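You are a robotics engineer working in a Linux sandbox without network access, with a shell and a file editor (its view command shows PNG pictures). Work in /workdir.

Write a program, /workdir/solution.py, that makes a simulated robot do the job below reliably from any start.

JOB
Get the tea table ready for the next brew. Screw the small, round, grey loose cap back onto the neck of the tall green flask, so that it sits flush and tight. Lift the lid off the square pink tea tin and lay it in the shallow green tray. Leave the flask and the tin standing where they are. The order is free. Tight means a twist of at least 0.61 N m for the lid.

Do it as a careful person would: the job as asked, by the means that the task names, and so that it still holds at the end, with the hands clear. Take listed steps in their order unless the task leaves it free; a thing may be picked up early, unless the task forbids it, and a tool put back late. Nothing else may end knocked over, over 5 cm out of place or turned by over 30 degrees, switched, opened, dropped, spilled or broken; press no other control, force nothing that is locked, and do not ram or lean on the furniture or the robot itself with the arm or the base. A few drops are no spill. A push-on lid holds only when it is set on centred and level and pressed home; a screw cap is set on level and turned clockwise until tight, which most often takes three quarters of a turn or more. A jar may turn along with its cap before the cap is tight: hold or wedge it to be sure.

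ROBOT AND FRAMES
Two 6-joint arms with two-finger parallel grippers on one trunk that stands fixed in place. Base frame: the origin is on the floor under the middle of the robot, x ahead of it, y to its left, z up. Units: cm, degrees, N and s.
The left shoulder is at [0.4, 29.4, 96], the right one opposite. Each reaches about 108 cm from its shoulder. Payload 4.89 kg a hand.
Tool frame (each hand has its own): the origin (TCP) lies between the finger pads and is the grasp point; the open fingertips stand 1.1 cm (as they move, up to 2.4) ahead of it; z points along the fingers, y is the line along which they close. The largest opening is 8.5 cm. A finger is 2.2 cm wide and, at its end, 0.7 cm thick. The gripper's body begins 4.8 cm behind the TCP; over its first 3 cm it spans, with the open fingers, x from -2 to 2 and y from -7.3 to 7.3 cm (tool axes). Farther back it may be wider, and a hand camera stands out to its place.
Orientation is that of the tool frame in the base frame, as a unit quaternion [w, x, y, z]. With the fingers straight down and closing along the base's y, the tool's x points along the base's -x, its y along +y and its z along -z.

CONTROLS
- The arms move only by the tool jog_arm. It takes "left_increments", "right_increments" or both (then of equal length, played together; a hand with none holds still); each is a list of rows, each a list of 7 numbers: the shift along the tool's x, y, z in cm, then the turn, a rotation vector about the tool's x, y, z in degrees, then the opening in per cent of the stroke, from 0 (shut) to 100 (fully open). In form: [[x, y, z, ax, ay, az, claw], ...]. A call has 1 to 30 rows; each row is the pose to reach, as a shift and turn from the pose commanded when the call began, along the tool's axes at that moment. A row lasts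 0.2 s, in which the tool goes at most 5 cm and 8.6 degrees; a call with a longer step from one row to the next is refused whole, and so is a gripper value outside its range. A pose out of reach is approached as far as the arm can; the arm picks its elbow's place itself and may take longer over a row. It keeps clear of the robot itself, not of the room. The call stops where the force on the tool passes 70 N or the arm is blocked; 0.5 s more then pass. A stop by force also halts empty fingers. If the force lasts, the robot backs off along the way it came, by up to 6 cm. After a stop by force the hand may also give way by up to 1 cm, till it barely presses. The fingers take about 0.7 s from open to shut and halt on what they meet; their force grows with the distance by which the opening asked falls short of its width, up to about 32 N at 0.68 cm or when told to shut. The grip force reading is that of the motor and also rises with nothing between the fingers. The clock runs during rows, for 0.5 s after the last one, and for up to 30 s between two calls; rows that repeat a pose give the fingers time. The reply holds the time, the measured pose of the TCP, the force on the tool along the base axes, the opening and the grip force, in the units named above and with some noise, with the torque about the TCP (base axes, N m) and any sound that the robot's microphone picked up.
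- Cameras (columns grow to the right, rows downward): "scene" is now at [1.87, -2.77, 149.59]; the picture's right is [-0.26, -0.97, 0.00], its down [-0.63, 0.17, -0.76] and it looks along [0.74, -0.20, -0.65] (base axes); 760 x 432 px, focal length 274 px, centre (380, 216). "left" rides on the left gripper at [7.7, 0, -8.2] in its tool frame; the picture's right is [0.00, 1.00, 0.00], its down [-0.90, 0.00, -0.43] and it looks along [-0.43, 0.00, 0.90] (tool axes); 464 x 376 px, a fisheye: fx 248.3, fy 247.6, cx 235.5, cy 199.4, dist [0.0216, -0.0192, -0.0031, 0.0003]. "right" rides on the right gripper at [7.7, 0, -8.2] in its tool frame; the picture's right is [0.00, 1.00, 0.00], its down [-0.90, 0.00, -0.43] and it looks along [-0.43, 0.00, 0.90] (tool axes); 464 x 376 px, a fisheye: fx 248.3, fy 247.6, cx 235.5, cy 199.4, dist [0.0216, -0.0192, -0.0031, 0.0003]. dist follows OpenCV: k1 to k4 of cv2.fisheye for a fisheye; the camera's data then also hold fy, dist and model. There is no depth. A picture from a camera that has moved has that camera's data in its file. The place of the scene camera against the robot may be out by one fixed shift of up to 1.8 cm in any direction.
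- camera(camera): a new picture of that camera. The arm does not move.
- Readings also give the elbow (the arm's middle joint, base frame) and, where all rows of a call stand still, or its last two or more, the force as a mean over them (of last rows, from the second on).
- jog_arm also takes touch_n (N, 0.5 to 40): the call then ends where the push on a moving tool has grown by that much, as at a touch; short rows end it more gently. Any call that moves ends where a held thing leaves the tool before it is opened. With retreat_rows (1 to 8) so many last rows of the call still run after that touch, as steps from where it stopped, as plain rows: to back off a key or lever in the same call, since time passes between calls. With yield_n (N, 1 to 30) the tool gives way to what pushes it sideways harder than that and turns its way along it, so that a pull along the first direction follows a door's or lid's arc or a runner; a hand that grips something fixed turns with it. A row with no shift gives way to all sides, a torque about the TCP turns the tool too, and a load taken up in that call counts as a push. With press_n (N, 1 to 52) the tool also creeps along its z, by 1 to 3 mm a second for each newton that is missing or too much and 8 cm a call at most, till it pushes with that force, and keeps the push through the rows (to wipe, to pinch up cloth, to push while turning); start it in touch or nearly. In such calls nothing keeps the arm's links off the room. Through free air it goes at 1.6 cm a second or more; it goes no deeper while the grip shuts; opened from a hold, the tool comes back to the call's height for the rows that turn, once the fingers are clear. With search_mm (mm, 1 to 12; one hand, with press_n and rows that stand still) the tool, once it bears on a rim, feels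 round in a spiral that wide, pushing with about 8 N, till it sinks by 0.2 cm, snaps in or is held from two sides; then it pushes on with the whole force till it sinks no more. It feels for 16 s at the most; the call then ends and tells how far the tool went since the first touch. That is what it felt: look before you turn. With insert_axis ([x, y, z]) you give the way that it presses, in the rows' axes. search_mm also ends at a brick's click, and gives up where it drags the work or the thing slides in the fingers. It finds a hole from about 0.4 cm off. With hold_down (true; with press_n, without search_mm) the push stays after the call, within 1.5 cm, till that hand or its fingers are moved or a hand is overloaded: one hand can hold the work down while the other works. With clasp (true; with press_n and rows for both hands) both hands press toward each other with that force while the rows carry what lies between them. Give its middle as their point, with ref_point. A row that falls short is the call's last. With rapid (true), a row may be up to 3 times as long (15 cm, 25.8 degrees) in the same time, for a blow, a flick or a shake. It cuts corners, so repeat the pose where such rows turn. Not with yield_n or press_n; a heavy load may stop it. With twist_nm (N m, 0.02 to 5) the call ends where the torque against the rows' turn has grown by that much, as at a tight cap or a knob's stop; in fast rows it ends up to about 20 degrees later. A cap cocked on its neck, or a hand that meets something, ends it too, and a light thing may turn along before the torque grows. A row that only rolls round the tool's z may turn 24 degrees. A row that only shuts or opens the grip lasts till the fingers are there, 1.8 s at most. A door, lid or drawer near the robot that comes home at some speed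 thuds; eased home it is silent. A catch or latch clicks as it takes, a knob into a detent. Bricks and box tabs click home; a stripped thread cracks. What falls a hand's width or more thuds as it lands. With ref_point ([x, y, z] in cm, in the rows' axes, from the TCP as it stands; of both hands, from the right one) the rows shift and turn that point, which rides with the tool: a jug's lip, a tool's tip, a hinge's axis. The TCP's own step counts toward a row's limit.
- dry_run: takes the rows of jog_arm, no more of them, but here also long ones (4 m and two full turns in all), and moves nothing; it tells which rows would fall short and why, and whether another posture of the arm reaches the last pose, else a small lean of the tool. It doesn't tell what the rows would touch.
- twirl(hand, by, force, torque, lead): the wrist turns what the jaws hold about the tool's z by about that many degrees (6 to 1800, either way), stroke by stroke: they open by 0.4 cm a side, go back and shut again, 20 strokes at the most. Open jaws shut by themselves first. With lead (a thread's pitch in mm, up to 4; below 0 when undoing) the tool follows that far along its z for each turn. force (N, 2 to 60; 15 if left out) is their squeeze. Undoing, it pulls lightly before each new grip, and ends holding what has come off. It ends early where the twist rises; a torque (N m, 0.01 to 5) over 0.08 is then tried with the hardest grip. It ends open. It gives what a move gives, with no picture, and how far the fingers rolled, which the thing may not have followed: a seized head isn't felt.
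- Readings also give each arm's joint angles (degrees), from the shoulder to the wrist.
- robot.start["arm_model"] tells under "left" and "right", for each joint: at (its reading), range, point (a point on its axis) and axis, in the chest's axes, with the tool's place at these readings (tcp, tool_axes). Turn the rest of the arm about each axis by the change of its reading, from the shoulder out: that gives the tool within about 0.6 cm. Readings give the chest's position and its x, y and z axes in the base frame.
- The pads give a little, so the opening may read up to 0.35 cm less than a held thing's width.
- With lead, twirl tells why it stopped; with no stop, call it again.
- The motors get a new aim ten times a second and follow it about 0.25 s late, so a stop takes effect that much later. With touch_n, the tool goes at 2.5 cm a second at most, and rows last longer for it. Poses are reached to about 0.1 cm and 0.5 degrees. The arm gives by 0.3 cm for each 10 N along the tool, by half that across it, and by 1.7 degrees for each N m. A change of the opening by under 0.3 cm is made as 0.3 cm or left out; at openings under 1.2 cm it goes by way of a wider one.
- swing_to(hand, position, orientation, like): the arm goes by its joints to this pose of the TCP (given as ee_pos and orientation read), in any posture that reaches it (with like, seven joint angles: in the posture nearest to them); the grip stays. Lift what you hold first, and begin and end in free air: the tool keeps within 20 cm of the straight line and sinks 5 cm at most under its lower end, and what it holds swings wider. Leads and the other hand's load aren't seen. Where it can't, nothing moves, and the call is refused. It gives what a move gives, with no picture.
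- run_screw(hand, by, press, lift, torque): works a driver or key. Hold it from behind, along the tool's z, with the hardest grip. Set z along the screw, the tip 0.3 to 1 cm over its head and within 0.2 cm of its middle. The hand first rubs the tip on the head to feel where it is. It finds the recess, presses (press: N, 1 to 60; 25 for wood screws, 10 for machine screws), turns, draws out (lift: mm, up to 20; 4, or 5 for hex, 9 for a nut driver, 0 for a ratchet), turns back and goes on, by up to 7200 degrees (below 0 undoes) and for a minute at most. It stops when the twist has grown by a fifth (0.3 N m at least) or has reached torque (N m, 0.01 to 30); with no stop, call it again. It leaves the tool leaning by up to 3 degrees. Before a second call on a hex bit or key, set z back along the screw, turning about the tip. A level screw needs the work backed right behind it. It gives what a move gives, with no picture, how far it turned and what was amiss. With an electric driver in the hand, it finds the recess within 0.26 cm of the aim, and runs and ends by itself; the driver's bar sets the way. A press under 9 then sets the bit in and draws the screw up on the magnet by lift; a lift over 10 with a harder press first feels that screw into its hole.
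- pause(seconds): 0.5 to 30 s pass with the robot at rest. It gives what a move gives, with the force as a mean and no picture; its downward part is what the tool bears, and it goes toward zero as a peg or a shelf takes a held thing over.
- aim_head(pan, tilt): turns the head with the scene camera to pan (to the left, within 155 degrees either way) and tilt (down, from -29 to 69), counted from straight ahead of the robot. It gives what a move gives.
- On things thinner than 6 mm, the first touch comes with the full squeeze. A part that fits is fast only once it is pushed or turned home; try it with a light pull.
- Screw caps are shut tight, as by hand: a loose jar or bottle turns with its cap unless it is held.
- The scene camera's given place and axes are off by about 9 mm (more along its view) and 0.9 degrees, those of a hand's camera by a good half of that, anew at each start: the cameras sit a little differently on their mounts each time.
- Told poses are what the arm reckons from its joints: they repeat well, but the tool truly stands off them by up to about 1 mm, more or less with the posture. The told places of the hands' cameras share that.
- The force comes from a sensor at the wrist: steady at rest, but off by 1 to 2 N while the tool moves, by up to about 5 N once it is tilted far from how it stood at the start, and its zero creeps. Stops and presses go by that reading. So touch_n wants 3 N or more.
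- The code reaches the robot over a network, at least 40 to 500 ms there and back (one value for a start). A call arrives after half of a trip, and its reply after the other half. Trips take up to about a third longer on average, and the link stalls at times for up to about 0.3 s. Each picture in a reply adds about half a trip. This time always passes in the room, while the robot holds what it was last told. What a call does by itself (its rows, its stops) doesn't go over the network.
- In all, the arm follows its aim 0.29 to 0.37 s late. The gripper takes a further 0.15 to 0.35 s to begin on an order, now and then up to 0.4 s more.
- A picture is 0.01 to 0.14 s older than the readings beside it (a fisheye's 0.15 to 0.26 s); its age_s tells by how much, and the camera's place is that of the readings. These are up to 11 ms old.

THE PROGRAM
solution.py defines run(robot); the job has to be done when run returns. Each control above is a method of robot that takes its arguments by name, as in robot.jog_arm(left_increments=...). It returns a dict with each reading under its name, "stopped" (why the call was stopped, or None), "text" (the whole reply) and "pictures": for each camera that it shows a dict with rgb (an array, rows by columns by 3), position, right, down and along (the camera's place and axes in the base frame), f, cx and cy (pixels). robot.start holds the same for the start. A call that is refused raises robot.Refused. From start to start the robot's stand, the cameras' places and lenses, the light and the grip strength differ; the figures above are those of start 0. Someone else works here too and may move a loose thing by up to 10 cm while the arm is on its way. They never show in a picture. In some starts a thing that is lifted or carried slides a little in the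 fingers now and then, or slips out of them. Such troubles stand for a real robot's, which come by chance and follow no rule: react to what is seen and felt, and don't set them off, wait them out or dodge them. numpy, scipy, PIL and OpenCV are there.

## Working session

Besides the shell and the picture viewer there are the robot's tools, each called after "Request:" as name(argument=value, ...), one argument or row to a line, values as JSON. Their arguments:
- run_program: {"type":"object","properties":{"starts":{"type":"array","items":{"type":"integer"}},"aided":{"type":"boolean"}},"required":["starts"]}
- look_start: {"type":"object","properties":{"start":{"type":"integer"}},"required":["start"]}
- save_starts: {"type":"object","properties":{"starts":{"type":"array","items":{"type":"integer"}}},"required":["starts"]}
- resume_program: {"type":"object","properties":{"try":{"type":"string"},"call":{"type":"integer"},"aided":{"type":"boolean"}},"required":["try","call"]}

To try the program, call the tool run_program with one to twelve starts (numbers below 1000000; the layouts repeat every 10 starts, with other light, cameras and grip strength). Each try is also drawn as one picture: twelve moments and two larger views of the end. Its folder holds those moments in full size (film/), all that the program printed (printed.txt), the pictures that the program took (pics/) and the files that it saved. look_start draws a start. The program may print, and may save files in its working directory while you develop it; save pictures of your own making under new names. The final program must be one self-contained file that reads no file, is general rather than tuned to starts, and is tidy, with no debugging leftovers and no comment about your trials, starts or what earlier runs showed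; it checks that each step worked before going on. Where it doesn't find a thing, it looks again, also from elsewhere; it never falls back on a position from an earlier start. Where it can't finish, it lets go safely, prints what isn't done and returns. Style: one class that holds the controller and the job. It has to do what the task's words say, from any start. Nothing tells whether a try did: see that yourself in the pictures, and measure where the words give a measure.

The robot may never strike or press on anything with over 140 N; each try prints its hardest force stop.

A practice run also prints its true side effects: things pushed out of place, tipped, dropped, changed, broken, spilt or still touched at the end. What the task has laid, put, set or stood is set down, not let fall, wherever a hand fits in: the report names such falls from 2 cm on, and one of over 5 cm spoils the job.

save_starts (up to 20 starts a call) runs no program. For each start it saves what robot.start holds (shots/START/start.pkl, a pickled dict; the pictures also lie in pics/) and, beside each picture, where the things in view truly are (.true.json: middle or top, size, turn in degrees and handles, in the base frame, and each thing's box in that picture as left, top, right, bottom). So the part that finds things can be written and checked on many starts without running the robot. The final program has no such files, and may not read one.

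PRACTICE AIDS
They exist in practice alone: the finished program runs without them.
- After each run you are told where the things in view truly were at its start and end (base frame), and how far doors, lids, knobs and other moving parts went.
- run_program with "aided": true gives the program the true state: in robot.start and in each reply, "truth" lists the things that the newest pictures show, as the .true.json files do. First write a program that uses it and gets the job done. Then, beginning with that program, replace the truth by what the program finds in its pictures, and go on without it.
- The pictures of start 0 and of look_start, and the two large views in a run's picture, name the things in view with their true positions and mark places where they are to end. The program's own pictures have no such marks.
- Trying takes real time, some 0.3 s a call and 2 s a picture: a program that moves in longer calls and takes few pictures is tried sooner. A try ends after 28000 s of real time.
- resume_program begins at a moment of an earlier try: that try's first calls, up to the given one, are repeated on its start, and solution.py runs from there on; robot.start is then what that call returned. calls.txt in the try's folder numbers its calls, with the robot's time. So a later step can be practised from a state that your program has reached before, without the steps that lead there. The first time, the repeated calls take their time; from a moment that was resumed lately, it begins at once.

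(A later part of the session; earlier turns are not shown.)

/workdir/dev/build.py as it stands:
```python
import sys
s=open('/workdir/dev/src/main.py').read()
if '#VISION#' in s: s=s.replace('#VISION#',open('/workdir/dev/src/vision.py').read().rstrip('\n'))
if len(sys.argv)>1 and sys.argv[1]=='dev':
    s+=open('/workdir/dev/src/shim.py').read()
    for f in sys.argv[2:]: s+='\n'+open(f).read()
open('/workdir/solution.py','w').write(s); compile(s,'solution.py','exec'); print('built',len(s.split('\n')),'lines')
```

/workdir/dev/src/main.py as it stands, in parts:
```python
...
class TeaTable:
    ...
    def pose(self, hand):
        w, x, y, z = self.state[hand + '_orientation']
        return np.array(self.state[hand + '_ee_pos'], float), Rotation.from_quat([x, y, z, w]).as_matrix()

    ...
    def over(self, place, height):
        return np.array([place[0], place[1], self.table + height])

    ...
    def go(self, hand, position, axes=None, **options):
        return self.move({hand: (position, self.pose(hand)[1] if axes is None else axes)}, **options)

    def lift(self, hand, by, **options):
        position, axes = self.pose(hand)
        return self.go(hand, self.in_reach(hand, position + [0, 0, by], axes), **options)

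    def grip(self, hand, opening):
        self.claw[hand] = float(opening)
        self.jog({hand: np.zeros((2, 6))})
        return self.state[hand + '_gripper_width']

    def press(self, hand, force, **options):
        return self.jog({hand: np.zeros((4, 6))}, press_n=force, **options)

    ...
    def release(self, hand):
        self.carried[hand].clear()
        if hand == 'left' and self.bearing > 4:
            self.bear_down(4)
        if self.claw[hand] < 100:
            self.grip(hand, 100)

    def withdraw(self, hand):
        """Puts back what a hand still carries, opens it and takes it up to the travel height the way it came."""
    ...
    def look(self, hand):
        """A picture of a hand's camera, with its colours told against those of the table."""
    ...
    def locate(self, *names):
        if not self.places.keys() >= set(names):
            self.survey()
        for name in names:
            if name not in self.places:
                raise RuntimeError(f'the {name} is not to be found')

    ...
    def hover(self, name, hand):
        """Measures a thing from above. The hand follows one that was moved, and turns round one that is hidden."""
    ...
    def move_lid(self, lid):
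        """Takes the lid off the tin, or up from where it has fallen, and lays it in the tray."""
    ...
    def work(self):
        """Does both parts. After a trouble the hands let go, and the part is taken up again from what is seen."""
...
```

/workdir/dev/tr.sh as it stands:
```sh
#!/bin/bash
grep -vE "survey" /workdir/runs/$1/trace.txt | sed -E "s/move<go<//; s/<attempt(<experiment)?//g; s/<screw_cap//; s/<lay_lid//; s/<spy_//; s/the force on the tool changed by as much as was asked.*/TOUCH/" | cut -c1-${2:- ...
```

```bash
cd /workdir && cat dev/x6.py dev/x7.py dev/x10.py
```

```text
def experiment(s):
    import os,re
    np.set_printoptions(suppress=True)
    s.survey(); s.hover('tray','left'); s.open_tin(); s.park('right')
    k=int(round(s.robot.start['left_ee_pos'][0]*100))
    k=CASES.get(k,k)
    tray=s.places['tray']; tin=s.places['tin']
    rng=np.random.default_rng(k)
    spots=[(0,-6.8,-90),(0,-4,-75),(6.5,-4,-90),(-5,-6,-50),(2,-0.3,-90),(-9.5,0,-90),(3,-8.8,-80),(-13,-12,-20),(4,-17,-20),(7,1,-60),(-3,4.2,-100),(0,-5.4,-90)]
    dx,dy,hd=spots[k%len(spots)]
    P=tray[:2]+[dx,dy]
    s.go('left',s.over(P,15),s.frame(hd)); s.go('left',s.over(P,1),stride=.5,touch_n=3); s.lift('left',1); s.release('left'); s.withdraw('left')
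    s.places.pop('lid',None); s.park('left')
    s.screw_cap=lambda:None
    s.work()
CASES={k:i for i,k in enumerate([3629,5143,4472,3574,3607,5146,3693,4345,5185,4461,4456,4988])}
def experiment(s):
    np.set_printoptions(suppress=True)
    k=CASES[int(round(s.robot.start['left_ee_pos'][0]*100))]
    s.survey()
    old=dict(s.places)
    f=s.hover('flask','right'); a=np.radians(ANG[k]); d=10*np.array([np.cos(a),np.sin(a)])
    print('flask moved by',d.round(1))
    s.go('right',s.over(f,29)); s.go('right',s.over(f,26.3)); s.grip('right',0); s.lift('right',0.8,stride=.4)
    try: s.go('right',s.over(f[:2]+d,27.1),stride=1)
    except RuntimeError as e: print(e)
    s.go('right',s.pose('right')[0]-[0,0,1.5],stride=.3,touch_n=3); s.release('right'); s.park('right')
    s.places=old
    if ANG[k] not in (80,100): s.lay_lid=lambda:None
    s.work()
ANG=[0,180,20,-45,-90,80,-70,-135,45,100,135,0]
CASES={k:i for i,k in enumerate([3629,5143,4472,3574,3607,5146,3693,4345,5185,4461,4456,4988])}
def experiment(s):
    # the cap is let fall during the carry
    np.set_printoptions(suppress=True)
    k=CASES[int(round(s.robot.start['left_ee_pos'][0]*100))]
    inner=s.carry; n=[0]
    def carry(hand,position,axes=None,**o):
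        if hand=='right':
            n[0]+=1
            call,share=DROP[k]
            if n[0]==call:
                p,a=s.pose(hand); inner(hand,p+share*(position-p),axes); s.grip(hand,100); s.grip(hand,0); print('let fall at',s.pose(hand)[0])
        return inner(hand,position,axes,**o)
    s.carry=carry
    s.lay_lid=lambda:None
    s.work()
DROP=[(1,.3),(1,1),(2,.3),(2,.6),(2,.8),(2,.9),(2,1),(2,.7),(1,.6),(2,.5),(2,.95),(2,.85)]
CASES={k:i for i,k in enumerate([3629,5143,4472,3574,3607,5146,3693,4345,5185,4461,4456,4988])}
```

```bash
cd /workdir && cat > dev/x14.py <<'E'
def experiment(s):
    # the lid is let fall during the carry
    np.set_printoptions(suppress=True,precision=1)
    k=CASES[int(round(s.robot.start['left_ee_pos'][0]*100))]
    inner=s.carry; n=[0]
    def carry(hand,position,axes=None,**o):
        if hand=='left':
            n[0]+=1
            call,share=DROP[k]
            if n[0]==call:
                p,a=s.pose(hand); b=a if axes is None else axes
                r=Rotation.from_rotvec(share*Rotation.from_matrix(a.T@b).as_rotvec()).as_matrix()
                inner(hand,p+share*(position-p),a@r); s.grip(hand,100); s.grip(hand,0); print('let fall at',s.pose(hand)[0])
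        return inner(hand,position,axes,**o)
    s.carry=carry
    s.screw_cap=lambda:None
    s.work()
DROP=[(2,1),(3,.1),(3,.2),(3,.35),(3,.5),(3,.65),(3,.8),(3,1),(4,.5),(4,1),(3,.28),(5,.5)]
CASES={k:i for i,k in enumerate([3629,5143,4472,3574,3607,5146,3693,4345,5185,4461,4456,4988])}
E
python dev/build.py dev dev/x14.py
```

```text
built 839 lines
```

Request:
run_program(
  starts=[0,1,2,3,4,5,6,7,8,9,10,11],
  aided=true,
)

```text
start 0: the program ran to its end; ended at 345 s after 228 calls; force stops 0; side effects: tea tin was pushed out of place; picture: runs/034_start0/film.png
truly, at the start (base frame, cm): tea flask middle [75.0, -15.0, 92.9], turned 0.0 degrees; tea tin middle [77.0, 5.0, 85.6], turned 0.0 degrees
truly, at the end (base frame, cm): tea flask middle [75.0, -15.0, 92.9], turned 0.0 degrees; tea tin middle [74.4, 1.6, 85.6], turned 36.0 degrees; kit tray middle [73.0, 22.0, 81.5], turned 0.0 degrees; lid middle [75.9, -0.2, 91.3], turned 43.0 degrees; lid middle [80.0, -30.0, 80.9], turned 0.0 degrees
truly, parts that move: kettle lid turns from 0 (shut) to 82 (open) degrees: -0 at the start, -0 to -0 on the way, -0 at the end; kettle switch turns from 0 (shut) to 14 (open) degrees: 0 at the start, 0 to 0 on the way, 0 at the end; first aid drawer slides from 0 (shut) to 312 (open) mm: 0 at the start, 0 to 0 on the way, 0 at the end; tea drawer slides from 0 (shut) to 312 (open) mm: 0 at the start, 0 to 0 on the way, 0 at the end
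let fall at [77.3  6.3 95.8]
Trouble: the left hand has lost its load
Trouble: a pose is out of reach
Trouble: the fingers do not get round the lid
Trouble: a pose is out of reach
Trouble: the lid is not in sight
Trouble: a pose is out of reach
Trouble: a pose is out of reach
Not done: laying the lid in the tray

start 1: the program ran to its end; ended at 262 s after 132 calls; force stops 0; side effects: tea tin tipped; tea tin was pushed out of place; picture: runs/034_start1/film.png
truly, at the start (base frame, cm): tea flask middle [70.0, -10.0, 92.9], turned 0.0 degrees; tea tin middle [72.0, 10.0, 85.6], turned 0.0 degrees; lid middle [72.0, 10.0, 90.7], turned 0.0 degrees; kit tray middle [68.0, 27.0, 81.5], turned 0.0 degrees
truly, at the end (base frame, cm): tea flask middle [70.0, -10.0, 92.9], turned 0.0 degrees; tea tin middle [71.0, 11.2, 83.7], turned 14.0 degrees; lid middle [68.2, 27.2, 81.3], turned 1.0 degrees; kit tray middle [68.2, 27.2, 81.5], turned 0.0 degrees; lid middle [75.0, -25.0, 80.9], turned 0.0 degrees
truly, parts that move: kettle lid turns from 0 (shut) to 82 (open) degrees: -0 at the start, -0 to -0 on the way, -0 at the end; kettle switch turns from 0 (shut) to 14 (open) degrees: 0 at the start, 0 to 0 on the way, 0 at the end; first aid drawer slides from 0 (shut) to 312 (open) mm: 0 at the start, 0 to 0 on the way, 0 at the end; tea drawer slides from 0 (shut) to 312 (open) mm: 0 at the start, 0 to 0 on the way, 0 at the end
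let fall at [71.8 10.8 95.8]
Trouble: stopped in row 13 (left hand): the held thing left the tool; the commanded pose is now the measured one
Trouble: the left hand has no room for its grip
The lid lies in the tray and the cap is tight.

start 2: the program ran to its end; ended at 322 s after 196 calls; force stops 0; side effects: none; picture: runs/034_start2/film.png
truly, at the start (base frame, cm): tea flask middle [75.0, -10.0, 92.9], turned 0.0 degrees; tea tin middle [77.0, 10.0, 85.6], turned 0.0 degrees
truly, at the end (base frame, cm): tea flask middle [75.0, -10.0, 92.9], turned 0.0 degrees; tea tin middle [77.0, 10.0, 85.6], turned 0.0 degrees; kit tray middle [73.0, 27.0, 81.5], turned 0.0 degrees; lid middle [78.5, 19.2, 82.8], turned 21.0 degrees; lid middle [80.0, -25.0, 80.9], turned 0.0 degrees
truly, parts that move: kettle lid turns from 0 (shut) to 82 (open) degrees: -0 at the start, -0 to -0 on the way, -0 at the end; kettle switch turns from 0 (shut) to 14 (open) degrees: 0 at the start, 0 to 0 on the way, 0 at the end; first aid drawer slides from 0 (shut) to 312 (open) mm: 0 at the start, 0 to 0 on the way, 0 at the end; tea drawer slides from 0 (shut) to 312 (open) mm: 0 at the start, 0 to 0 on the way, 0 at the end
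let fall at [76.1 12.  94.5]
Trouble: the left hand has lost its load
Trouble: a pose is out of reach
Trouble: the left hand has no room for its grip
Trouble: a pose is out of reach
Trouble: the left hand has no room for its grip
Trouble: a pose is out of reach
Not done: laying the lid in the tray

start 3: the program ran to its end; ended at 402 s after 230 calls; force stops 0; side effects: none; picture: runs/034_start3/film.png
truly, at the start (base frame, cm): tea flask middle [75.0, -15.0, 92.9], turned 0.0 degrees; tea tin middle [77.0, 5.0, 85.6], turned 0.0 degrees
truly, at the end (base frame, cm): tea flask middle [75.0, -15.0, 92.9], turned 0.0 degrees; tea tin middle [77.0, 5.2, 85.6], turned 0.0 degrees; lid middle [72.6, 20.8, 82.4], turned 48.0 degrees; kit tray middle [73.1, 20.9, 81.5], turned 1.0 degrees; lid middle [80.0, -30.0, 80.9], turned 0.0 degrees
truly, parts that move: kettle lid turns from 0 (shut) to 82 (open) degrees: -0 at the start, -0 to -0 on the way, -0 at the end; kettle switch turns from 0 (shut) to 14 (open) degrees: 0 at the start, 0 to 0 on the way, 0 at the end; first aid drawer slides from 0 (shut) to 312 (open) mm: 0 at the start, 0 to 0 on the way, 0 at the end; tea drawer slides from 0 (shut) to 312 (open) mm: 0 at the start, 0 to 0 on the way, 0 at the end
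let fall at [75.8  8.6 94.5]
Trouble: the left hand has lost its load
Trouble: a pose is out of reach
Trouble: the fingers do not get round the lid
Trouble: a pose is out of reach
Trouble: the left hand has no room for its grip
Trouble: a pose is out of reach
Not done: laying the lid in the tray

start 4: the program ran to its end; ended at 391 s after 208 calls; force stops 0; side effects: none; picture: runs/034_start4/film.png
truly, at the start (base frame, cm): tea flask middle [70.0, -10.0, 92.9], turned 0.0 degrees; tea tin middle [72.0, 10.0, 85.6], turned 0.0 degrees
truly, at the end (base frame, cm): tea flask middle [70.0, -10.0, 92.9], turned 0.0 degrees; tea tin middle [72.0, 10.0, 85.6], turned 0.0 degrees; kit tray middle [68.0, 27.1, 81.5], turned -1.0 degrees; lid middle [71.6, 24.5, 82.8], turned 179.0 degrees; lid middle [75.0, -25.0, 80.9], turned 0.0 degrees
truly, parts that move: kettle lid turns from 0 (shut) to 82 (open) degrees: -0 at the start, -0 to -0 on the way, -0 at the end; kettle switch turns from 0 (shut) to 14 (open) degrees: 0 at the start, 0 to 0 on the way, 0 at the end; first aid drawer slides from 0 (shut) to 312 (open) mm: 0 at the start, 0 to 0 on the way, 0 at the end; tea drawer slides from 0 (shut) to 312 (open) mm: 0 at the start, 0 to 0 on the way, 0 at the end
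let fall at [69.9 14.9 94.6]
Trouble: the left hand has lost its load
Trouble: stopped in row 3 (left hand): the held thing left the tool; the commanded pose is now the measured one
Trouble: the left hand has no room for its grip
Trouble: the left hand has no room for its grip
Trouble: the left hand has no room for its grip
Trouble: the left hand has no room for its grip
Not done: laying the lid in the tray

start 5: the program ran to its end; ended at 189 s after 103 calls; force stops 0; side effects: none; picture: runs/034_start5/film.png
truly, at the start (base frame, cm): tea flask middle [75.0, -10.0, 92.9], turned 0.0 degrees; tea tin middle [77.0, 10.0, 85.6], turned 0.0 degrees; lid middle [77.0, 10.0, 90.7], turned 0.0 degrees
truly, at the end (base frame, cm): tea flask middle [75.0, -10.0, 92.9], turned 0.0 degrees; tea tin middle [77.0, 10.0, 85.6], turned 0.0 degrees; lid middle [73.1, 26.6, 81.3], turned 179.0 degrees; kit tray middle [73.0, 27.0, 81.5], turned 0.0 degrees; lid middle [80.0, -25.0, 80.9], turned 0.0 degrees
truly, parts that move: kettle lid turns from 0 (shut) to 82 (open) degrees: -0 at the start, -0 to -0 on the way, -0 at the end; kettle switch turns from 0 (shut) to 14 (open) degrees: 0 at the start, 0 to 0 on the way, 0 at the end; first aid drawer slides from 0 (shut) to 312 (open) mm: 0 at the start, 0 to 0 on the way, 0 at the end; tea drawer slides from 0 (shut) to 312 (open) mm: 0 at the start, 0 to 0 on the way, 0 at the end
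let fall at [74.5 16.3 94.7]
Trouble: the left hand has lost its load
The lid lies in the tray and the cap is tight.

start 6: the program ran to its end; ended at 397 s after 261 calls; force stops 0; side effects: none; picture: runs/034_start6/film.png
truly, at the start (base frame, cm): tea flask middle [75.0, -15.0, 92.9], turned 0.0 degrees; tea tin middle [77.0, 5.0, 85.6], turned 0.0 degrees
truly, at the end (base frame, cm): tea flask middle [75.0, -15.0, 92.9], turned 0.0 degrees; tea tin middle [77.0, 5.1, 85.6], turned 0.0 degrees; kit tray middle [73.0, 22.1, 81.5], turned 1.0 degrees; lid middle [80.0, -30.0, 80.9], turned 0.0 degrees
truly, parts that move: kettle lid turns from 0 (shut) to 82 (open) degrees: -0 at the start, -0 to -0 on the way, -0 at the end; kettle switch turns from 0 (shut) to 14 (open) degrees: 0 at the start, 0 to 0 on the way, 0 at the end; first aid drawer slides from 0 (shut) to 312 (open) mm: 0 at the start, 0 to 0 on the way, 0 at the end; tea drawer slides from 0 (shut) to 312 (open) mm: 0 at the start, 0 to 0 on the way, 0 at the end
let fall at [73.7 13.  94.8]
Trouble: the left hand has lost its load
Trouble: the fingers do not get round the lid
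Trouble: the left hand has no room for its grip
Trouble: the left hand has no room for its grip
Trouble: the left hand has no room for its grip
Trouble: the fingers do not get round the lid
Not done: laying the lid in the tray

start 7: the program ran to its end; ended at 341 s after 195 calls; force stops 0; side effects: none; picture: runs/034_start7/film.png
truly, at the start (base frame, cm): tea flask middle [70.0, -10.0, 92.9], turned 0.0 degrees; tea tin middle [72.0, 10.0, 85.6], turned 0.0 degrees; lid middle [75.0, -25.0, 80.9], turned 0.0 degrees
truly, at the end (base frame, cm): tea flask middle [70.0, -10.0, 92.9], turned 0.0 degrees; tea tin middle [72.0, 10.2, 85.6], turned 0.0 degrees; lid middle [68.3, 18.6, 82.7], turned 146.0 degrees; kit tray middle [68.0, 27.1, 81.5], turned 0.0 degrees; lid middle [75.0, -25.0, 80.9], turned 0.0 degrees
truly, parts that move: kettle lid turns from 0 (shut) to 82 (open) degrees: -0 at the start, -0 to -0 on the way, -0 at the end; kettle switch turns from 0 (shut) to 14 (open) degrees: 0 at the start, 0 to 0 on the way, 0 at the end; first aid drawer slides from 0 (shut) to 312 (open) mm: 0 at the start, 0 to 0 on the way, 0 at the end; tea drawer slides from 0 (shut) to 312 (open) mm: 0 at the start, 0 to 0 on the way, 0 at the end
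let fall at [67.8 20.1 95. ]
Trouble: the left hand has lost its load
Trouble: a pose is out of reach
Trouble: the left hand has no room for its grip
Trouble: a pose is out of reach
Trouble: the left hand has no room for its grip
Trouble: the left hand has no room for its grip
Not done: laying the lid in the tray

start 8: the program ran to its end; ended at 122 s after 79 calls; force stops 0; side effects: none; picture: runs/034_start8/film.png
truly, at the start (base frame, cm): tea flask middle [75.0, -10.0, 92.9], turned 0.0 degrees; tea tin middle [77.0, 10.0, 85.6], turned 0.0 degrees; lid middle [77.0, 10.0, 90.7], turned 0.0 degrees
truly, at the end (base frame, cm): tea flask middle [75.0, -10.0, 92.9], turned 0.0 degrees; tea tin middle [77.0, 9.9, 85.6], turned 0.0 degrees; lid middle [72.4, 28.0, 81.3], turned 92.0 degrees; kit tray middle [73.0, 27.0, 81.5], turned 0.0 degrees; lid middle [80.0, -25.0, 80.9], turned 0.0 degrees
truly, parts that move: kettle lid turns from 0 (shut) to 82 (open) degrees: -0 at the start, -0 to -0 on the way, -0 at the end; kettle switch turns from 0 (shut) to 14 (open) degrees: 0 at the start, 0 to 0 on the way, 0 at the end; first aid drawer slides from 0 (shut) to 312 (open) mm: 0 at the start, 0 to 0 on the way, 0 at the end; tea drawer slides from 0 (shut) to 312 (open) mm: 0 at the start, 0 to 0 on the way, 0 at the end
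let fall at [72.8 23.4 94.9]
Trouble: the left hand has lost its load
The lid lies in the tray and the cap is tight.

start 9: the program ran to its end; ended at 131 s after 79 calls; force stops 0; side effects: none; picture: runs/034_start9/film.png
truly, at the start (base frame, cm): tea flask middle [75.0, -15.0, 92.9], turned 0.0 degrees; tea tin middle [77.0, 5.0, 85.6], turned 0.0 degrees
truly, at the end (base frame, cm): tea flask middle [75.0, -15.0, 92.9], turned 0.0 degrees; tea tin middle [77.0, 5.1, 85.6], turned 0.0 degrees; lid middle [73.6, 21.7, 81.3], turned -94.0 degrees; kit tray middle [73.0, 22.0, 81.5], turned 0.0 degrees; lid middle [80.0, -30.0, 80.9], turned 0.0 degrees
truly, parts that move: kettle lid turns from 0 (shut) to 82 (open) degrees: -0 at the start, -0 to -0 on the way, -0 at the end; kettle switch turns from 0 (shut) to 14 (open) degrees: 0 at the start, 0 to 0 on the way, 0 at the end; first aid drawer slides from 0 (shut) to 312 (open) mm: 0 at the start, 0 to 0 on the way, 0 at the end; tea drawer slides from 0 (shut) to 312 (open) mm: 0 at the start, 0 to 0 on the way, 0 at the end
let fall at [73.1 21.9 94.9]
Trouble: the left hand has lost its load
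The lid lies in the tray and the cap is tight.

start 10: the program ran to its end; ended at 301 s after 194 calls; force stops 0; side effects: none; picture: runs/034_start10/film.png
truly, at the start (base frame, cm): tea flask middle [75.0, -15.0, 92.9], turned 0.0 degrees; tea tin middle [77.0, 5.0, 85.6], turned 0.0 degrees
truly, at the end (base frame, cm): tea flask middle [75.0, -15.0, 92.9], turned 0.0 degrees; tea tin middle [77.0, 5.1, 85.6], turned 0.0 degrees; lid middle [73.0, 23.3, 82.7], turned 63.0 degrees; kit tray middle [73.0, 22.0, 81.5], turned 0.0 degrees; lid middle [80.0, -30.0, 80.9], turned 0.0 degrees
truly, parts that move: kettle lid turns from 0 (shut) to 82 (open) degrees: -0 at the start, -0 to -0 on the way, -0 at the end; kettle switch turns from 0 (shut) to 14 (open) degrees: 0 at the start, 0 to 0 on the way, 0 at the end; first aid drawer slides from 0 (shut) to 312 (open) mm: 0 at the start, 0 to 0 on the way, 0 at the end; tea drawer slides from 0 (shut) to 312 (open) mm: 0 at the start, 0 to 0 on the way, 0 at the end
let fall at [76.1  7.8 94.6]
Trouble: the left hand has lost its load
Trouble: the left hand has no room for its grip
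Trouble: the left hand has no room for its grip
Trouble: a pose is out of reach
Trouble: the left hand has no room for its grip
Trouble: the left hand has no room for its grip
Not done: laying the lid in the tray

start 11: the program ran to its end; ended at 135 s after 80 calls; force stops 0; side effects: none; picture: runs/034_start11/film.png
truly, at the start (base frame, cm): tea flask middle [70.0, -10.0, 92.9], turned 0.0 degrees; tea tin middle [72.0, 10.0, 85.6], turned 0.0 degrees; lid middle [72.0, 10.0, 90.7], turned 0.0 degrees
truly, at the end (base frame, cm): tea flask middle [70.0, -10.0, 92.9], turned 0.0 degrees; tea tin middle [72.0, 9.9, 85.6], turned 0.0 degrees; lid middle [67.1, 26.9, 81.3], turned -90.0 degrees; kit tray middle [68.0, 27.0, 81.5], turned 0.0 degrees; lid middle [75.0, -25.0, 80.9], turned 0.0 degrees
truly, parts that move: kettle lid turns from 0 (shut) to 82 (open) degrees: -0 at the start, -0 to -0 on the way, -0 at the end; kettle switch turns from 0 (shut) to 14 (open) degrees: 0 at the start, 0 to 0 on the way, 0 at the end; first aid drawer slides from 0 (shut) to 312 (open) mm: 0 at the start, 0 to 0 on the way, 0 at the end; tea drawer slides from 0 (shut) to 312 (open) mm: 0 at the start, 0 to 0 on the way, 0 at the end
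let fall at [68.  26.9 90.5]
Trouble: the left hand has lost its load
The lid lies in the tray and the cap is tight.
```

```bash
cd /workdir && for k in 0 1 2 3 4 6 7 10; do echo "== $k"; grep -E "TRUE \('(lid|tea tin)|fit \['lid|choose_grip|out of reach|left the tool" runs/034_start$k/trace.txt | sed -E 's/<attempt.*L \[/ L [/; s/F\[.*j[-0-9.]+//; s/move<go<//' | cut -c1-150 | awk '!s[$0]++' | head -14; done
```

```text
== 0
     choose_grip ['left', 90] [0, 90, 0]
37 t57.6 grip<release<withdraw<park<attempt<experiment   R [75.46, 3.47, 85.73] (L z96.37 F57.1 w0.24 g25.7) | right hand out of reach, approached as 
      TRUE ('tea tin', (7.4, 7.4, 11.3)) (75.1, 1.2, 85.6, 47.0, 0)
      TRUE ('lid', (8.2, 8.2, 1.8)) (76.4, 0.1, 91.5, 55.0, 20)
     fit ['lid'] [[76.03, 0.97, 10.07, 45.56, -3.38, 6.06], 0.62]
     fit ['lid'] [[76.03, 0.97, 10.05, 45.44, -3.43, 5.45], 0.66]
     choose_grip ['left', 90] [0, 52, -1.3]
      TRUE ('tea tin', (7.4, 7.4, 11.3)) (74.4, 1.6, 85.6, 36.0, 0)
      TRUE ('lid', (8.2, 8.2, 1.8)) (75.9, -0.2, 91.3, 43.0, 22)
     fit ['lid'] [[75.75, 0.23, 10.41, 42.8, 17.99, 8.97], 0.82]
     fit ['lid'] [[75.76, 0.27, 10.27, 42.81, 15.8, 7.69], 0.62]
     choose_grip ['left', 90] [-180, 90, 0]
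137 t207.7 fly<descend<move_lid<lay_lid L [72.64, 1.22, 112.92]  | left hand out of reach, approached as far as the arm can: row 7 (row 7: joint 3 at 
     fit ['lid'] [[75.71, 0.48, 10.17, 38.13, 8.01, 5.47], 0.52]
== 1
     choose_grip ['left', 90] [0, 90, 0]
42 t82.5 carry<carry<set_lid_down<move_lid<lay_lid L [67.94, 20.07, 93.81]  | stopped in row 13 (left hand): the held thing left the tool; the command
      TRUE ('tea tin', (7.4, 7.4, 11.3)) (70.7, 12.2, 83.7, 14.0, 90)
      TRUE ('lid', (8.2, 8.2, 1.8)) (67.0, 20.6, 83.2, 0.0, 140)
     fit ['lid'] [[67.07, 20.91, 2.52, 0.29, 40.62, -0.99], 0.79]
     fit ['lid'] [[67.07, 20.91, 2.52, 0.29, 40.62, -0.98], 0.78]
     fit ['lid'] [[67.05, 20.89, 2.48, -0.31, 40.37, -1.1], 0.78]
     choose_grip ['left', 90] [-90, 52, 1.3]
      TRUE ('tea tin', (7.4, 7.4, 11.3)) (71.0, 11.2, 83.7, 14.0, 90)
      TRUE ('lid', (8.2, 8.2, 1.8)) (68.2, 19.2, 94.0, 1.0, 142)
      TRUE ('lid', (8.2, 8.2, 1.8)) (68.2, 27.2, 81.3, 1.0, 180)
     fit ['lid'] [[68.3, 27.1, 0.94, -0.24, -7.56, 0.67], 0.78]
     fit ['lid'] [[68.3, 27.1, 0.94, -0.24, -7.55, 0.67], 0.78]
== 2
     choose_grip ['left', 90] [0, 90, 0]
      TRUE ('lid', (8.2, 8.2, 1.8)) (78.5, 19.2, 82.8, 21.0, 153)
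     fit ['lid'] [[78.35, 19.31, 2.83, 24.86, 36.89, 4.79], 0.86]
     fit ['lid'] [[78.35, 19.31, 2.83, 24.86, 36.9, 4.8], 0.86]
     choose_grip ['left', 90] [-90, 90, 0]
76 t128.0 fly<descend<move_lid<lay_lid L [73.3, 10.96, 112.91]  | left hand out of reach, approached as far as the arm can: row 7 (row 7: joint 3 at i
     fit ['lid'] [[78.34, 19.31, 2.88, 24.8, 36.88, 5.05], 0.83]
     fit ['lid'] [[78.35, 19.33, 2.82, 24.97, 37.39, 4.84], 0.83]
     fit ['lid'] [[78.35, 19.33, 2.82, 25.0, 37.39, 4.81], 0.83]
     choose_grip ['left', 90] [-90, 90, -1.3]
135 t222.8 fly<descend<move_lid<lay_lid L [71.67, 9.62, 112.91]  | left hand out of reach, approached as far as the arm can: row 8 (row 8: joint 3 at 
     fit ['lid'] [[78.34, 19.31, 2.87, 24.98, 36.96, 5.22], 0.83]
     fit ['lid'] [[78.34, 19.31, 2.87, 24.98, 36.95, 5.23], 0.83]
     fit ['lid'] [[78.35, 19.32, 2.81, 24.97, 37.11, 4.76], 0.85]
== 3
     choose_grip ['left', 90] [0, 90, 0]
      TRUE ('tea tin', (7.4, 7.4, 11.3)) (77.0, 5.2, 85.6, 0.0, 0)
      TRUE ('lid', (8.2, 8.2, 1.8)) (72.5, 22.0, 82.4, 45.0, 164)
     fit ['lid'] [[72.49, 21.98, 2.4, 44.25, -21.37, 12.22], 0.88]
     choose_grip ['left', 90] [90, 64, 1.3]
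76 t136.7 fly<descend<move_lid<lay_lid L [73.81, 24.51, 112.76]  | left hand out of reach, approached as far as the arm can: row 15 (row 15: joint 3 a
     fit ['lid'] [[72.52, 21.98, 2.31, 44.35, -21.08, 12.46], 0.86]
     choose_grip ['left', 90] [0, 90, -1.3]
      TRUE ('lid', (8.2, 8.2, 1.8)) (72.6, 20.8, 82.4, 48.0, 167)
     fit ['lid'] [[72.66, 20.75, 2.42, 46.76, -21.47, 3.96], 0.88]
     fit ['lid'] [[72.66, 20.75, 2.42, 46.75, -21.47, 3.97], 0.88]
     choose_grip ['left', 90] [180, 52, 1.3]
169 t292.1 fly<descend<move_lid<lay_lid L [72.45, 21.35, 112.85]  | left hand out of reach, approached as far as the arm can: row 15 (row 15: joint 3 
     fit ['lid'] [[72.63, 20.73, 2.5, 47.21, -21.65, 4.04], 0.91]
== 4
     choose_grip ['left', 90] [0, 90, 0]
      TRUE ('lid', (8.2, 8.2, 1.8)) (57.3, 18.8, 82.4, 156.0, 156)
     fit ['lid'] [[57.32, 18.94, 2.06, 66.68, 27.34, -7.6], 0.87]
     fit ['lid'] [[57.32, 18.94, 2.07, 66.72, 27.52, -7.51], 0.87]
     choose_grip ['left', 90] [-90, 90, -1.3]
      TRUE ('lid', (8.2, 8.2, 1.8)) (67.8, 21.4, 94.7, -180.0, 175)
86 t168.2 carry<carry<set_lid_down<move_lid<lay_lid L [67.94, 25.66, 94.88]  | heard: thud | stopped in row 3 (left hand): the held thing left the too
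      TRUE ('lid', (8.2, 8.2, 1.8)) (71.6, 24.5, 82.8, 179.0, 156)
     fit ['lid'] [[71.56, 24.03, 2.23, -1.52, -27.25, -0.0], 0.81]
     fit ['lid'] [[71.57, 24.06, 2.2, -1.61, -26.62, 0.27], 0.82]
     fit ['lid'] [[71.56, 24.05, 2.22, -1.21, -27.59, 0.15], 0.83]
     fit ['lid'] [[71.55, 24.05, 2.19, -1.41, -26.89, 0.34], 0.86]
== 6
     choose_grip ['left', 90] [0, 90, 0]
      TRUE ('lid', (8.2, 8.2, 1.8)) (82.1, 12.3, 80.9, 175.0, 180)
     fit ['lid'] [[82.01, 12.32, 0.48, -5.12, 1.51, 1.66], 0.79]
     fit ['lid'] [[82.01, 12.32, 0.48, -5.13, 1.51, 1.63], 0.79]
     choose_grip ['left', 90] [-90, 90, 0]
      TRUE ('lid', (8.2, 8.2, 1.8)) (82.1, 12.3, 80.9, 174.0, 180)
     fit ['lid'] [[82.02, 12.28, 0.22, -5.69, 0.14, -1.65], 0.73]
     fit ['lid'] [[82.02, 12.28, 0.22, -5.69, 0.15, -1.65], 0.73]
     fit ['lid'] [[82.02, 12.29, 0.3, -5.56, 1.65, -1.08], 0.77]
     fit ['lid'] [[82.02, 12.29, 0.3, -5.57, 1.65, -1.09], 0.77]
     fit ['lid'] [[82.02, 12.29, 0.46, -4.95, 0.24, 0.34], 0.81]
     fit ['lid'] [[82.02, 12.29, 0.46, -4.94, 0.22, 0.37], 0.81]
     fit ['lid'] [[82.02, 12.29, 0.47, -5.13, 0.64, 1.79], 0.75]
== 7
     choose_grip ['left', 90] [0, 90, 0]
      TRUE ('tea tin', (7.4, 7.4, 11.3)) (72.0, 10.2, 85.6, 0.0, 0)
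      TRUE ('lid', (8.2, 8.2, 1.8)) (68.3, 18.6, 82.7, 146.0, 157)
     fit ['lid'] [[68.26, 18.9, 2.85, 55.55, 32.15, 4.31], 0.78]
     fit ['lid'] [[68.26, 18.9, 2.85, 55.72, 32.07, 4.58], 0.79]
     choose_grip ['left', 90] [0, 90, -1.3]
76 t134.4 fly<descend<move_lid<lay_lid L [67.65, 3.83, 112.9]  | left hand out of reach, approached as far as the arm can: row 7 (row 7: joint 3 at it
     fit ['lid'] [[68.26, 18.9, 2.79, 55.18, 31.55, 4.43], 0.78]
     fit ['lid'] [[68.21, 18.87, 2.82, 55.57, 30.82, 5.88], 0.79]
     fit ['lid'] [[68.21, 18.87, 2.82, 55.55, 30.85, 5.84], 0.78]
     choose_grip ['left', 90] [-90, 76, 1.3]
135 t236.9 fly<descend<move_lid<lay_lid L [71.61, 12.38, 112.93]  | left hand out of reach, approached as far as the arm can: row 17 (row 17: joint 3 
     fit ['lid'] [[68.35, 18.88, 2.72, 51.89, 32.88, -5.5], 0.81]
     fit ['lid'] [[68.29, 18.92, 2.8, 54.23, 31.91, 1.57], 0.8]
== 10
     choose_grip ['left', 90] [0, 90, 0]
      TRUE ('tea tin', (7.4, 7.4, 11.3)) (77.0, 5.1, 85.6, 0.0, 0)
      TRUE ('lid', (8.2, 8.2, 1.8)) (73.0, 23.3, 82.7, 63.0, 162)
     fit ['lid'] [[73.11, 23.62, 2.23, 64.93, 21.02, 2.32], 0.86]
     fit ['lid'] [[73.11, 23.62, 2.23, 64.94, 21.01, 2.33], 0.86]
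     fit ['lid'] [[73.12, 23.61, 2.21, 64.53, 19.92, 1.65], 0.85]
     fit ['lid'] [[73.1, 23.62, 2.3, 64.9, 21.12, 2.12], 0.85]
     fit ['lid'] [[73.1, 23.62, 2.31, 64.9, 21.13, 2.14], 0.86]
     choose_grip ['left', 90] [0, 104, 1.3]
134 t209.4 fly<descend<move_lid<lay_lid L [71.7, 14.29, 112.84]  | left hand out of reach, approached as far as the arm can: row 6 (row 6: joint 3 at 
     fit ['lid'] [[73.1, 23.62, 2.29, 64.32, 20.7, 1.24], 0.84]
     fit ['lid'] [[73.1, 23.62, 2.29, 64.23, 21.1, 1.8], 0.86]
     fit ['lid'] [[73.1, 23.62, 2.29, 64.23, 21.09, 1.82], 0.86]
```

```bash
cd /workdir && for d in runs/0{0,1,2,3}*/; do f=$d/trace.txt; [ -f $f ] || continue; n=$(grep -c "left the tool\|heard: thud" $f); [ $n -gt 0 ] && echo "$(basename $d) $(grep -m1 "left the tool\|heard: thud" $f | sed -E 's/^([0-9]+ t[0-9.]+) ([^ ]+).* [LR] \[([^]]*)\].*\|/\1 \2 \3/' | sed -E 's/move<go<//; s/<attempt[^ ]*//' | cut -c1-130)"; done | grep -v "^034\|^028\|^022"; grep -h "carry<set_lid_down.*touch_n" runs/03[023]*/trace.txt | sed -E 's/.* L \[([^]]*)\].* (w[0-9.]+) g.*/\1 \2/' | awk '{printf "%s %s; ", $3, $4}'
```

```text
013_start5 38 t72.1 move<lay_lid 73.12, 26.18, 95.8 stopped in row 13 (left hand): the held thing left the tool; the commanded pose is now th
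013_start9 39 t68.8 move<lay_lid 73.64, 19.2, 95.89 stopped in row 11 (left hand): the held thing left the tool; the commanded pose is now th
019_start4 235 t468.1 carry<recover_lid<lay_lid 67.44, 27.15, 85.74 stopped in row 6 (left hand): the held thing left the tool; the commanded
023_start10 63 t104.8 press<screw_cap 68.19, -7.81, 107.05 stopped in row 4 (left hand): the held thing left the tool; the commanded pose is n
023_start3 90 t148.7 carry<fetch_cap<screw_cap 79.72, -30.39, 94.3 stopped in row 6 (left hand): the held thing left the tool; the commanded 
025_start0 52 t77.3 grip<take_cap<experiment 74.97, -14.94, 107.03 stopped in row 2 (left hand): the held thing left the tool; the commanded 
025_start1 55 t97.6 press<experiment 70.33, -10.06, 108.17 stopped in row 2 (left hand): the held thing left the tool; the commanded pose is 
025_start2 68 t107.3 lift<experiment 74.89, -9.99, 109.49 stopped in row 4 (left hand): the held thing left the tool; the commanded pose is n
030_start28 57 t122.2 withdraw<park 70.15, -7.29, 101.92 heard: thud
81.69 w8.18; 81.72 w8.12; 81.62 w8.17; 81.66 w8.16; 81.68 w8.16; 81.67 w8.16; 81.68 w8.16; 81.68 w8.11; 81.75 w8.18; 81.69 w8.13; 81.68 w8.18; 81.7 w8.16; 81.64 w8.16; 81.67 w8.15; 81.66 w8.17; 81.68 w8.13; 81.75 w8.16; 81.68 w8.1; 81.65 w8.16; 
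```

```bash
cd /workdir && dev/tr.sh 034_start0 210 | sed -n '/take_lid/,$p' | head -24; echo; dev/tr.sh 034_start1 210 | sed -n '/pull_lid/,$p' | sed -n 5,20p; echo; dev/tr.sh 034_start6 190 | sed -n "/choose_grip \['left', 90\] \[-90/,\$p" | head -22
```

```text
23 t26.9 take_lid<move_lid   L [77.05, 5.12, 93.77] F[-0.3, -0.2, 0.1] T[0.04, -0.06, 0.0] w8.52 g0.0 j17.1
24 t28.0 take_lid<move_lid   L [77.03, 5.14, 93.3] F[-0.1, -0.6, 0.6] T[0.08, -0.03, -0.02] w8.52 g0.0 j17.0
25 t30.9 take_lid<move_lid  {'touch_n': 4} L [77.03, 5.2, 90.39] F[0.1, -0.5, -0.1] T[0.05, -0.01, 0.01] w8.52 g0.0 j16.5
26 t32.8 grip<take_lid<move_lid   L [77.04, 5.16, 90.48] F[-0.2, -1.1, 0.1] T[0.15, -0.02, -0.01] w8.16 g31.6 j16.5
27 t34.7 enter<pull_lid<move_lid   R [52.01, -22.08, 102.08] F[-0.2, 0.9, -0.3] T[-0.03, -0.08, -0.13] w8.52 g0.1 j8.3(L z90.48 F0.6 w8.16 g31.9)
28 t37.4 enter<pull_lid<move_lid   R [55.22, 5.58, 97.58] F[-0.4, 0.6, 0.1] T[0.0, -0.07, -0.09] w8.52 g0.0 j29.5(L z90.48 F0.1 w8.16 g31.3)
29 t39.2 enter<pull_lid<move_lid   R [66.3, 5.29, 85.81] F[-1.0, 0.7, -0.3] T[-0.03, -0.15, -0.09] w8.52 g0.1 j23.4(L z90.48 F0.4 w8.16 g31.8)
30 t43.7 enter<pull_lid<move_lid  {'touch_n': 6} R [75.2, 5.28, 85.74] F[-1.5, 0.7, -0.6] T[-0.03, -0.2, -0.1] w8.52 g0.1 j20.1(L z90.48 F0.5 w8.16 g32.1)
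31 t45.8 grip<pull_lid<move_lid   R [75.19, 5.25, 85.74] F[-1.7, -1.4, -0.5] T[-0.18, -0.13, -0.25] w7.36 g31.3 j20.0(L z90.46 F1.8 w8.16 g31.8)
32 t48.1 carry<carry<pull_lid<move_lid   L [77.01, 5.19, 91.96] F[0.2, -0.2, -0.8] T[0.04, 0.03, -0.01] w8.16 g31.8 j16.6 | heard: pop
33 t49.2 carry<carry<pull_lid<move_lid   L [76.99, 5.19, 94.43] F[-0.2, -0.1, -0.5] T[0.03, -0.03, -0.01] w8.16 g31.4 j16.6
34 t50.7 grip<carry<pull_lid<move_lid   L [76.99, 5.19, 94.42] F[-0.3, 0.1, -0.6] T[0.0, -0.05, -0.02] w8.52 g0.0 j16.6
35 t53.0 grip<carry<pull_lid<move_lid   L [77.27, 6.33, 95.75] F[0.6, 32.0, 25.6] T[0.64, 0.06, -0.46] w0.4 g29.2 j15.8
36 t54.2 carry<carry<pull_lid<move_lid   L [77.27, 5.55, 95.99] F[1.4, 42.2, 50.0] T[1.05, 0.15, -0.51] w0.36 g29.3 j16.6
37 t57.6 grip<release<withdraw<park   R [75.46, 3.47, 85.73] F[-1.0, 0.9, -0.8] T[-0.05, -0.2, -0.14] w8.52 g0.0 j22.8(L z96.37 F57.1 w0.24 g25.7) | right hand out of reach, approached as far as the arm can: ro
38 t58.7 grip<withdraw<park   L [77.04, 4.46, 96.36] F[1.5, 14.6, 56.6] T[0.34, 0.25, -0.09] w0.24 g26.4 j17.3
39 t62.0 grip<release<withdraw<park   L [77.13, 4.5, 96.6] F[0.1, 0.0, -0.7] T[0.01, 0.0, -0.02] w8.48 g0.1 j17.3
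40 t63.1 lift<withdraw<park   L [76.79, 4.03, 96.21] F[0.7, 0.4, 0.2] T[-0.05, 0.1, 0.01] w8.48 g0.1 j17.3
41 t65.0 fly<withdraw<park   L [76.62, 4.06, 113.01] F[-0.4, 0.0, -0.3] T[-0.01, -0.08, -0.01] w8.48 g0.1 j17.4
42 t67.8 fly<park   L [51.87, 23.95, 113.07] F[0.1, -0.2, 0.5] T[0.05, 0.0, 0.0] w8.48 g0.0 j6.0
      TRUE ('tea tin', (7.4, 7.4, 11.3)) (75.1, 1.2, 85.6, 47.0, 0)
     search ['flask', 55] [[75.5, -16.0, 0.0, 0.0, 0.0, 0.0], 0.29]
     search ['flask', 55] [[75.0, -15.0, 0.0, 0.0, 0.0, 0.0], 0.39]
     search ['cap', 55] [[97.5, 25.0, 0.0, 0.0, 0.0, 0.0], 0.6]

31 t57.7 grip<pull_lid<move_lid   R [70.29, 9.93, 85.69] F[0.4, 0.7, 1.4] T[-0.08, 0.18, -0.11] w7.37 g34.6 j23.4(L z90.37 F0.3 w8.11 g34.9)
32 t60.4 carry<carry<pull_lid<move_lid   L [72.13, 9.98, 91.85] F[0.7, 0.1, -0.1] T[-0.02, 0.1, 0.0] w8.11 g34.8 j15.4 | heard: pop
33 t62.2 carry<carry<pull_lid<move_lid   L [72.13, 9.98, 94.35] F[0.1, 0.1, -0.9] T[-0.03, 0.02, -0.01] w8.11 g34.3 j15.4
34 t64.0 grip<release<withdraw<pull_lid<move_lid   R [70.28, 9.93, 85.69] F[0.7, 1.4, 1.4] T[-0.1, 0.18, -0.17] w8.52 g0.0 j23.5(L z94.35 F-0.5 w8.11 g34.2)
35 t65.8 withdraw<pull_lid<move_lid   R [61.42, 10.04, 85.7] F[1.8, 1.1, 1.5] T[-0.08, 0.29, -0.12] w8.52 g0.1 j27.6(L z94.35 F-0.6 w8.11 g34.4)
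36 t68.0 withdraw<pull_lid<move_lid   R [50.36, 10.08, 97.65] F[1.9, 0.9, 1.3] T[-0.05, 0.26, -0.11] w8.52 g0.1 j34.4(L z94.34 F-0.3 w8.11 g34.8)
37 t71.2 withdraw<pull_lid<move_lid   R [51.91, -22.12, 102.15] F[1.0, 1.6, 1.2] T[-0.11, 0.2, -0.18] w8.52 g0.1 j7.1(L z94.35 F0.2 w8.11 g34.6)
38 t73.4 withdraw<pull_lid<move_lid   R [51.94, -22.04, 118.01] F[0.3, 0.5, 1.5] T[-0.06, 0.11, -0.01] w8.52 g0.2 j9.5(L z94.36 F0.1 w8.11 g35.1)
39 t75.0 carry<carry<set_lid_down<move_lid   L [71.74, 10.93, 94.46] F[0.3, -0.3, -0.3] T[0.05, 0.02, -0.01] w8.11 g33.7 j5.7
40 t76.8 grip<carry<set_lid_down<move_lid   L [71.74, 10.92, 94.46] F[0.5, -0.3, -0.1] T[0.04, 0.06, -0.01] w8.52 g0.0 j5.7
41 t79.1 grip<carry<set_lid_down<move_lid   L [71.78, 10.79, 95.8] F[-3.9, -1.8, 25.9] T[-0.14, -0.12, -0.04] w0.05 g26.5 j5.6
42 t82.5 carry<carry<set_lid_down<move_lid   L [67.94, 20.07, 93.81] F[0.3, -0.4, -0.1] T[0.06, 0.03, -0.01] w0.0 g28.0 j-82.2 | stopped in row 13 (left hand): the held thing left the tool; the commanded pose i
43 t84.5 fly<park   R [51.94, -24.02, 113.03] F[-0.8, 0.3, 0.5] T[-0.05, -0.12, 0.02] w8.52 g0.2 j5.6(L z93.83 F-0.5 w0.0 g28.4)
44 t86.0 grip<withdraw<park   L [67.94, 20.07, 93.83] F[0.4, -0.3, -0.5] T[0.05, 0.07, 0.0] w0.0 g28.3 j-82.2
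45 t88.4 grip<release<withdraw<park   L [67.94, 20.07, 93.84] F[0.4, 0.0, -0.5] T[0.01, 0.05, -0.01] w8.47 g0.2 j-82.2
46 t89.8 lift<withdraw<park   L [67.92, 20.07, 96.86] F[0.4, -0.2, 0.2] T[0.02, 0.07, 0.0] w8.47 g0.1 j-82.1

     choose_grip ['left', 90] [-90, 90, 0]
76 t121.8 fly<descend<move_lid   L [79.71, 12.74, 112.92] F[0.0, -0.3, 0.1] T[0.06, 0.01, 0.0] w8.47 g0.1 j-83.1
77 t124.3 descend<move_lid   L [82.11, 12.24, 86.03] F[0.2, 0.1, 0.2] T[-0.01, 0.05, 0.01] w8.47 g0.1 j-83.0
78 t125.4 take_lid<move_lid   L [82.16, 12.18, 84.31] F[-0.1, 0.0, 0.2] T[-0.02, -0.03, 0.02] w8.47 g0.0 j-82.4
79 t126.5 take_lid<move_lid   L [82.13, 12.29, 83.83] F[0.2, -0.4, 0.3] T[0.04, 0.03, -0.01] w8.47 g0.0 j-83.2
80 t128.2 take_lid<move_lid  {'touch_n': 4} L [82.12, 12.24, 83.06] F[0.3, 1.2, 1.4] T[-0.2, 0.05, 0.01] w8.47 g0.1 j-83.2 | stopped in row 5 (left hand): TOUCH
81 t129.6 press<take_lid<move_lid  {'press_n': 6} L [82.13, 12.2, 82.98] F[0.0, 0.1, 5.4] T[-0.28, 0.12, 0.0] w8.47 g0.1 j-83.3
82 t130.7 take_lid<move_lid   L [82.1, 12.18, 84.25] F[0.3, 0.3, 0.1] T[-0.03, 0.04, -0.01] w8.47 g0.1 j-83.0
83 t131.8 take_lid<move_lid   L [82.02, 12.18, 84.24] F[0.4, 0.0, 0.0] T[0.01, 0.07, -0.02] w8.47 g0.0 j-83.0
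84 t132.8 take_lid<move_lid   L [81.87, 12.25, 83.9] F[-0.3, -0.6, 0.7] T[0.09, -0.03, 0.01] w8.47 g0.1 j-82.7
85 t134.5 take_lid<move_lid  {'touch_n': 4} L [81.9, 12.28, 83.01] F[0.1, 0.1, 1.6] T[-0.07, 0.02, 0.03] w8.47 g0.0 j-82.8 | stopped in row 6 (left hand): TOUCH
86 t136.0 press<take_lid<move_lid  {'press_n': 6} L [81.87, 12.27, 82.99] F[2.3, 0.5, 5.6] T[-0.31, 0.3, 0.09] w8.47 g0.0 j-82.6
87 t137.1 take_lid<move_lid   L [81.84, 12.28, 84.25] F[0.6, -0.3, -0.1] T[0.05, 0.1, 0.0] w8.47 g0.0 j-82.5
88 t138.2 take_lid<move_lid   L [81.75, 12.25, 84.25] F[0.6, -0.1, -0.1] T[0.01, 0.09, 0.0] w8.47 g0.1 j-83.0
89 t139.2 take_lid<move_lid   L [81.77, 12.25, 83.95] F[0.3, 0.2, -0.1] T[-0.03, 0.07, 0.02] w8.47 g0.1 j-82.7
90 t140.9 take_lid<move_lid  {'touch_n': 4} L [81.8, 12.28, 83.05] F[-0.2, -0.6, 1.7] T[-0.01, 0.0, 0.0] w8.47 g0.0 j-83.2 | stopped in row 5 (left hand): TOUCH
91 t142.4 press<take_lid<move_lid  {'press_n': 6} L [81.8, 12.25, 83.02] F[-0.3, 0.2, 6.3] T[-0.19, 0.06, -0.03] w8.53 g0.1 j-83.1
92 t143.5 take_lid<move_lid   L [81.77, 12.25, 84.27] F[0.6, -0.1, 0.3] T[0.03, 0.09, -0.01] w8.47 g0.1 j-82.9
93 t144.6 take_lid<move_lid   L [81.97, 12.21, 84.26] F[0.0, -0.6, 0.0] T[0.09, -0.02, 0.01] w8.47 g0.1 j-82.9
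94 t145.6 take_lid<move_lid   L [81.95, 12.21, 83.86] F[0.5, -0.3, 0.1] T[0.07, 0.07, 0.0] w8.47 g0.0 j-82.4
95 t147.3 take_lid<move_lid  {'touch_n': 4} L [81.9, 12.32, 83.08] F[-0.2, 0.4, 2.1] T[-0.1, -0.01, 0.01] w8.47 g0.0 j-82.5 | stopped in row 6 (left hand): TOUCH
96 t148.8 press<take_lid<move_lid  {'press_n': 6} L [81.91, 12.25, 83.02] F[-0.9, -0.2, 5.8] T[-0.22, 0.0, 0.0] w8.47 g0.1 j-82.6
```

```bash
cd /workdir && cat > dev/x15.py <<'E'
def experiment(s):
    np.set_printoptions(suppress=True,precision=1)
    def set_down(*a):
        tin=s.places['tin']; P=tin[:2]+[-13,-4]
        s.go('left',s.over(P,15)); s.go('left',s.over(P,.6),stride=.5,touch_n=4); s.release('left'); s.withdraw('left')
        r=s.robot.dry_run(left_increments=[[-40,0,0,0,0,0,100],[0,0,0,0,0,0,100]]); print({k:v for k,v in r.items() if k!='pictures'})
        r=s.robot.dry_run(left_increments=[[-4,0,0,0,0,0,100],[0,0,0,0,0,0,100]]); print({k:v for k,v in r.items() if k!='pictures'})
        s.grip('left',0); s.go('left',s.over(P,7)); s.go('left',s.over(P,1),stride=.5,touch_n=3)
        for force,d in ((4,[0,5,0]),(8,[0,-5,0])):
            s.press('left',force); s.go('left',s.pose('left')[0]+d,stride=.5,press_n=force); s.look('left')
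        s.lift('left',5); s.look('left')
    s.set_lid_down=set_down
    s.locate('tin'); s.move_lid(s.hover('tin','left')+s.LID_ON_TIN)
E
python dev/build.py dev dev/x15.py
```

```text
built 833 lines
```

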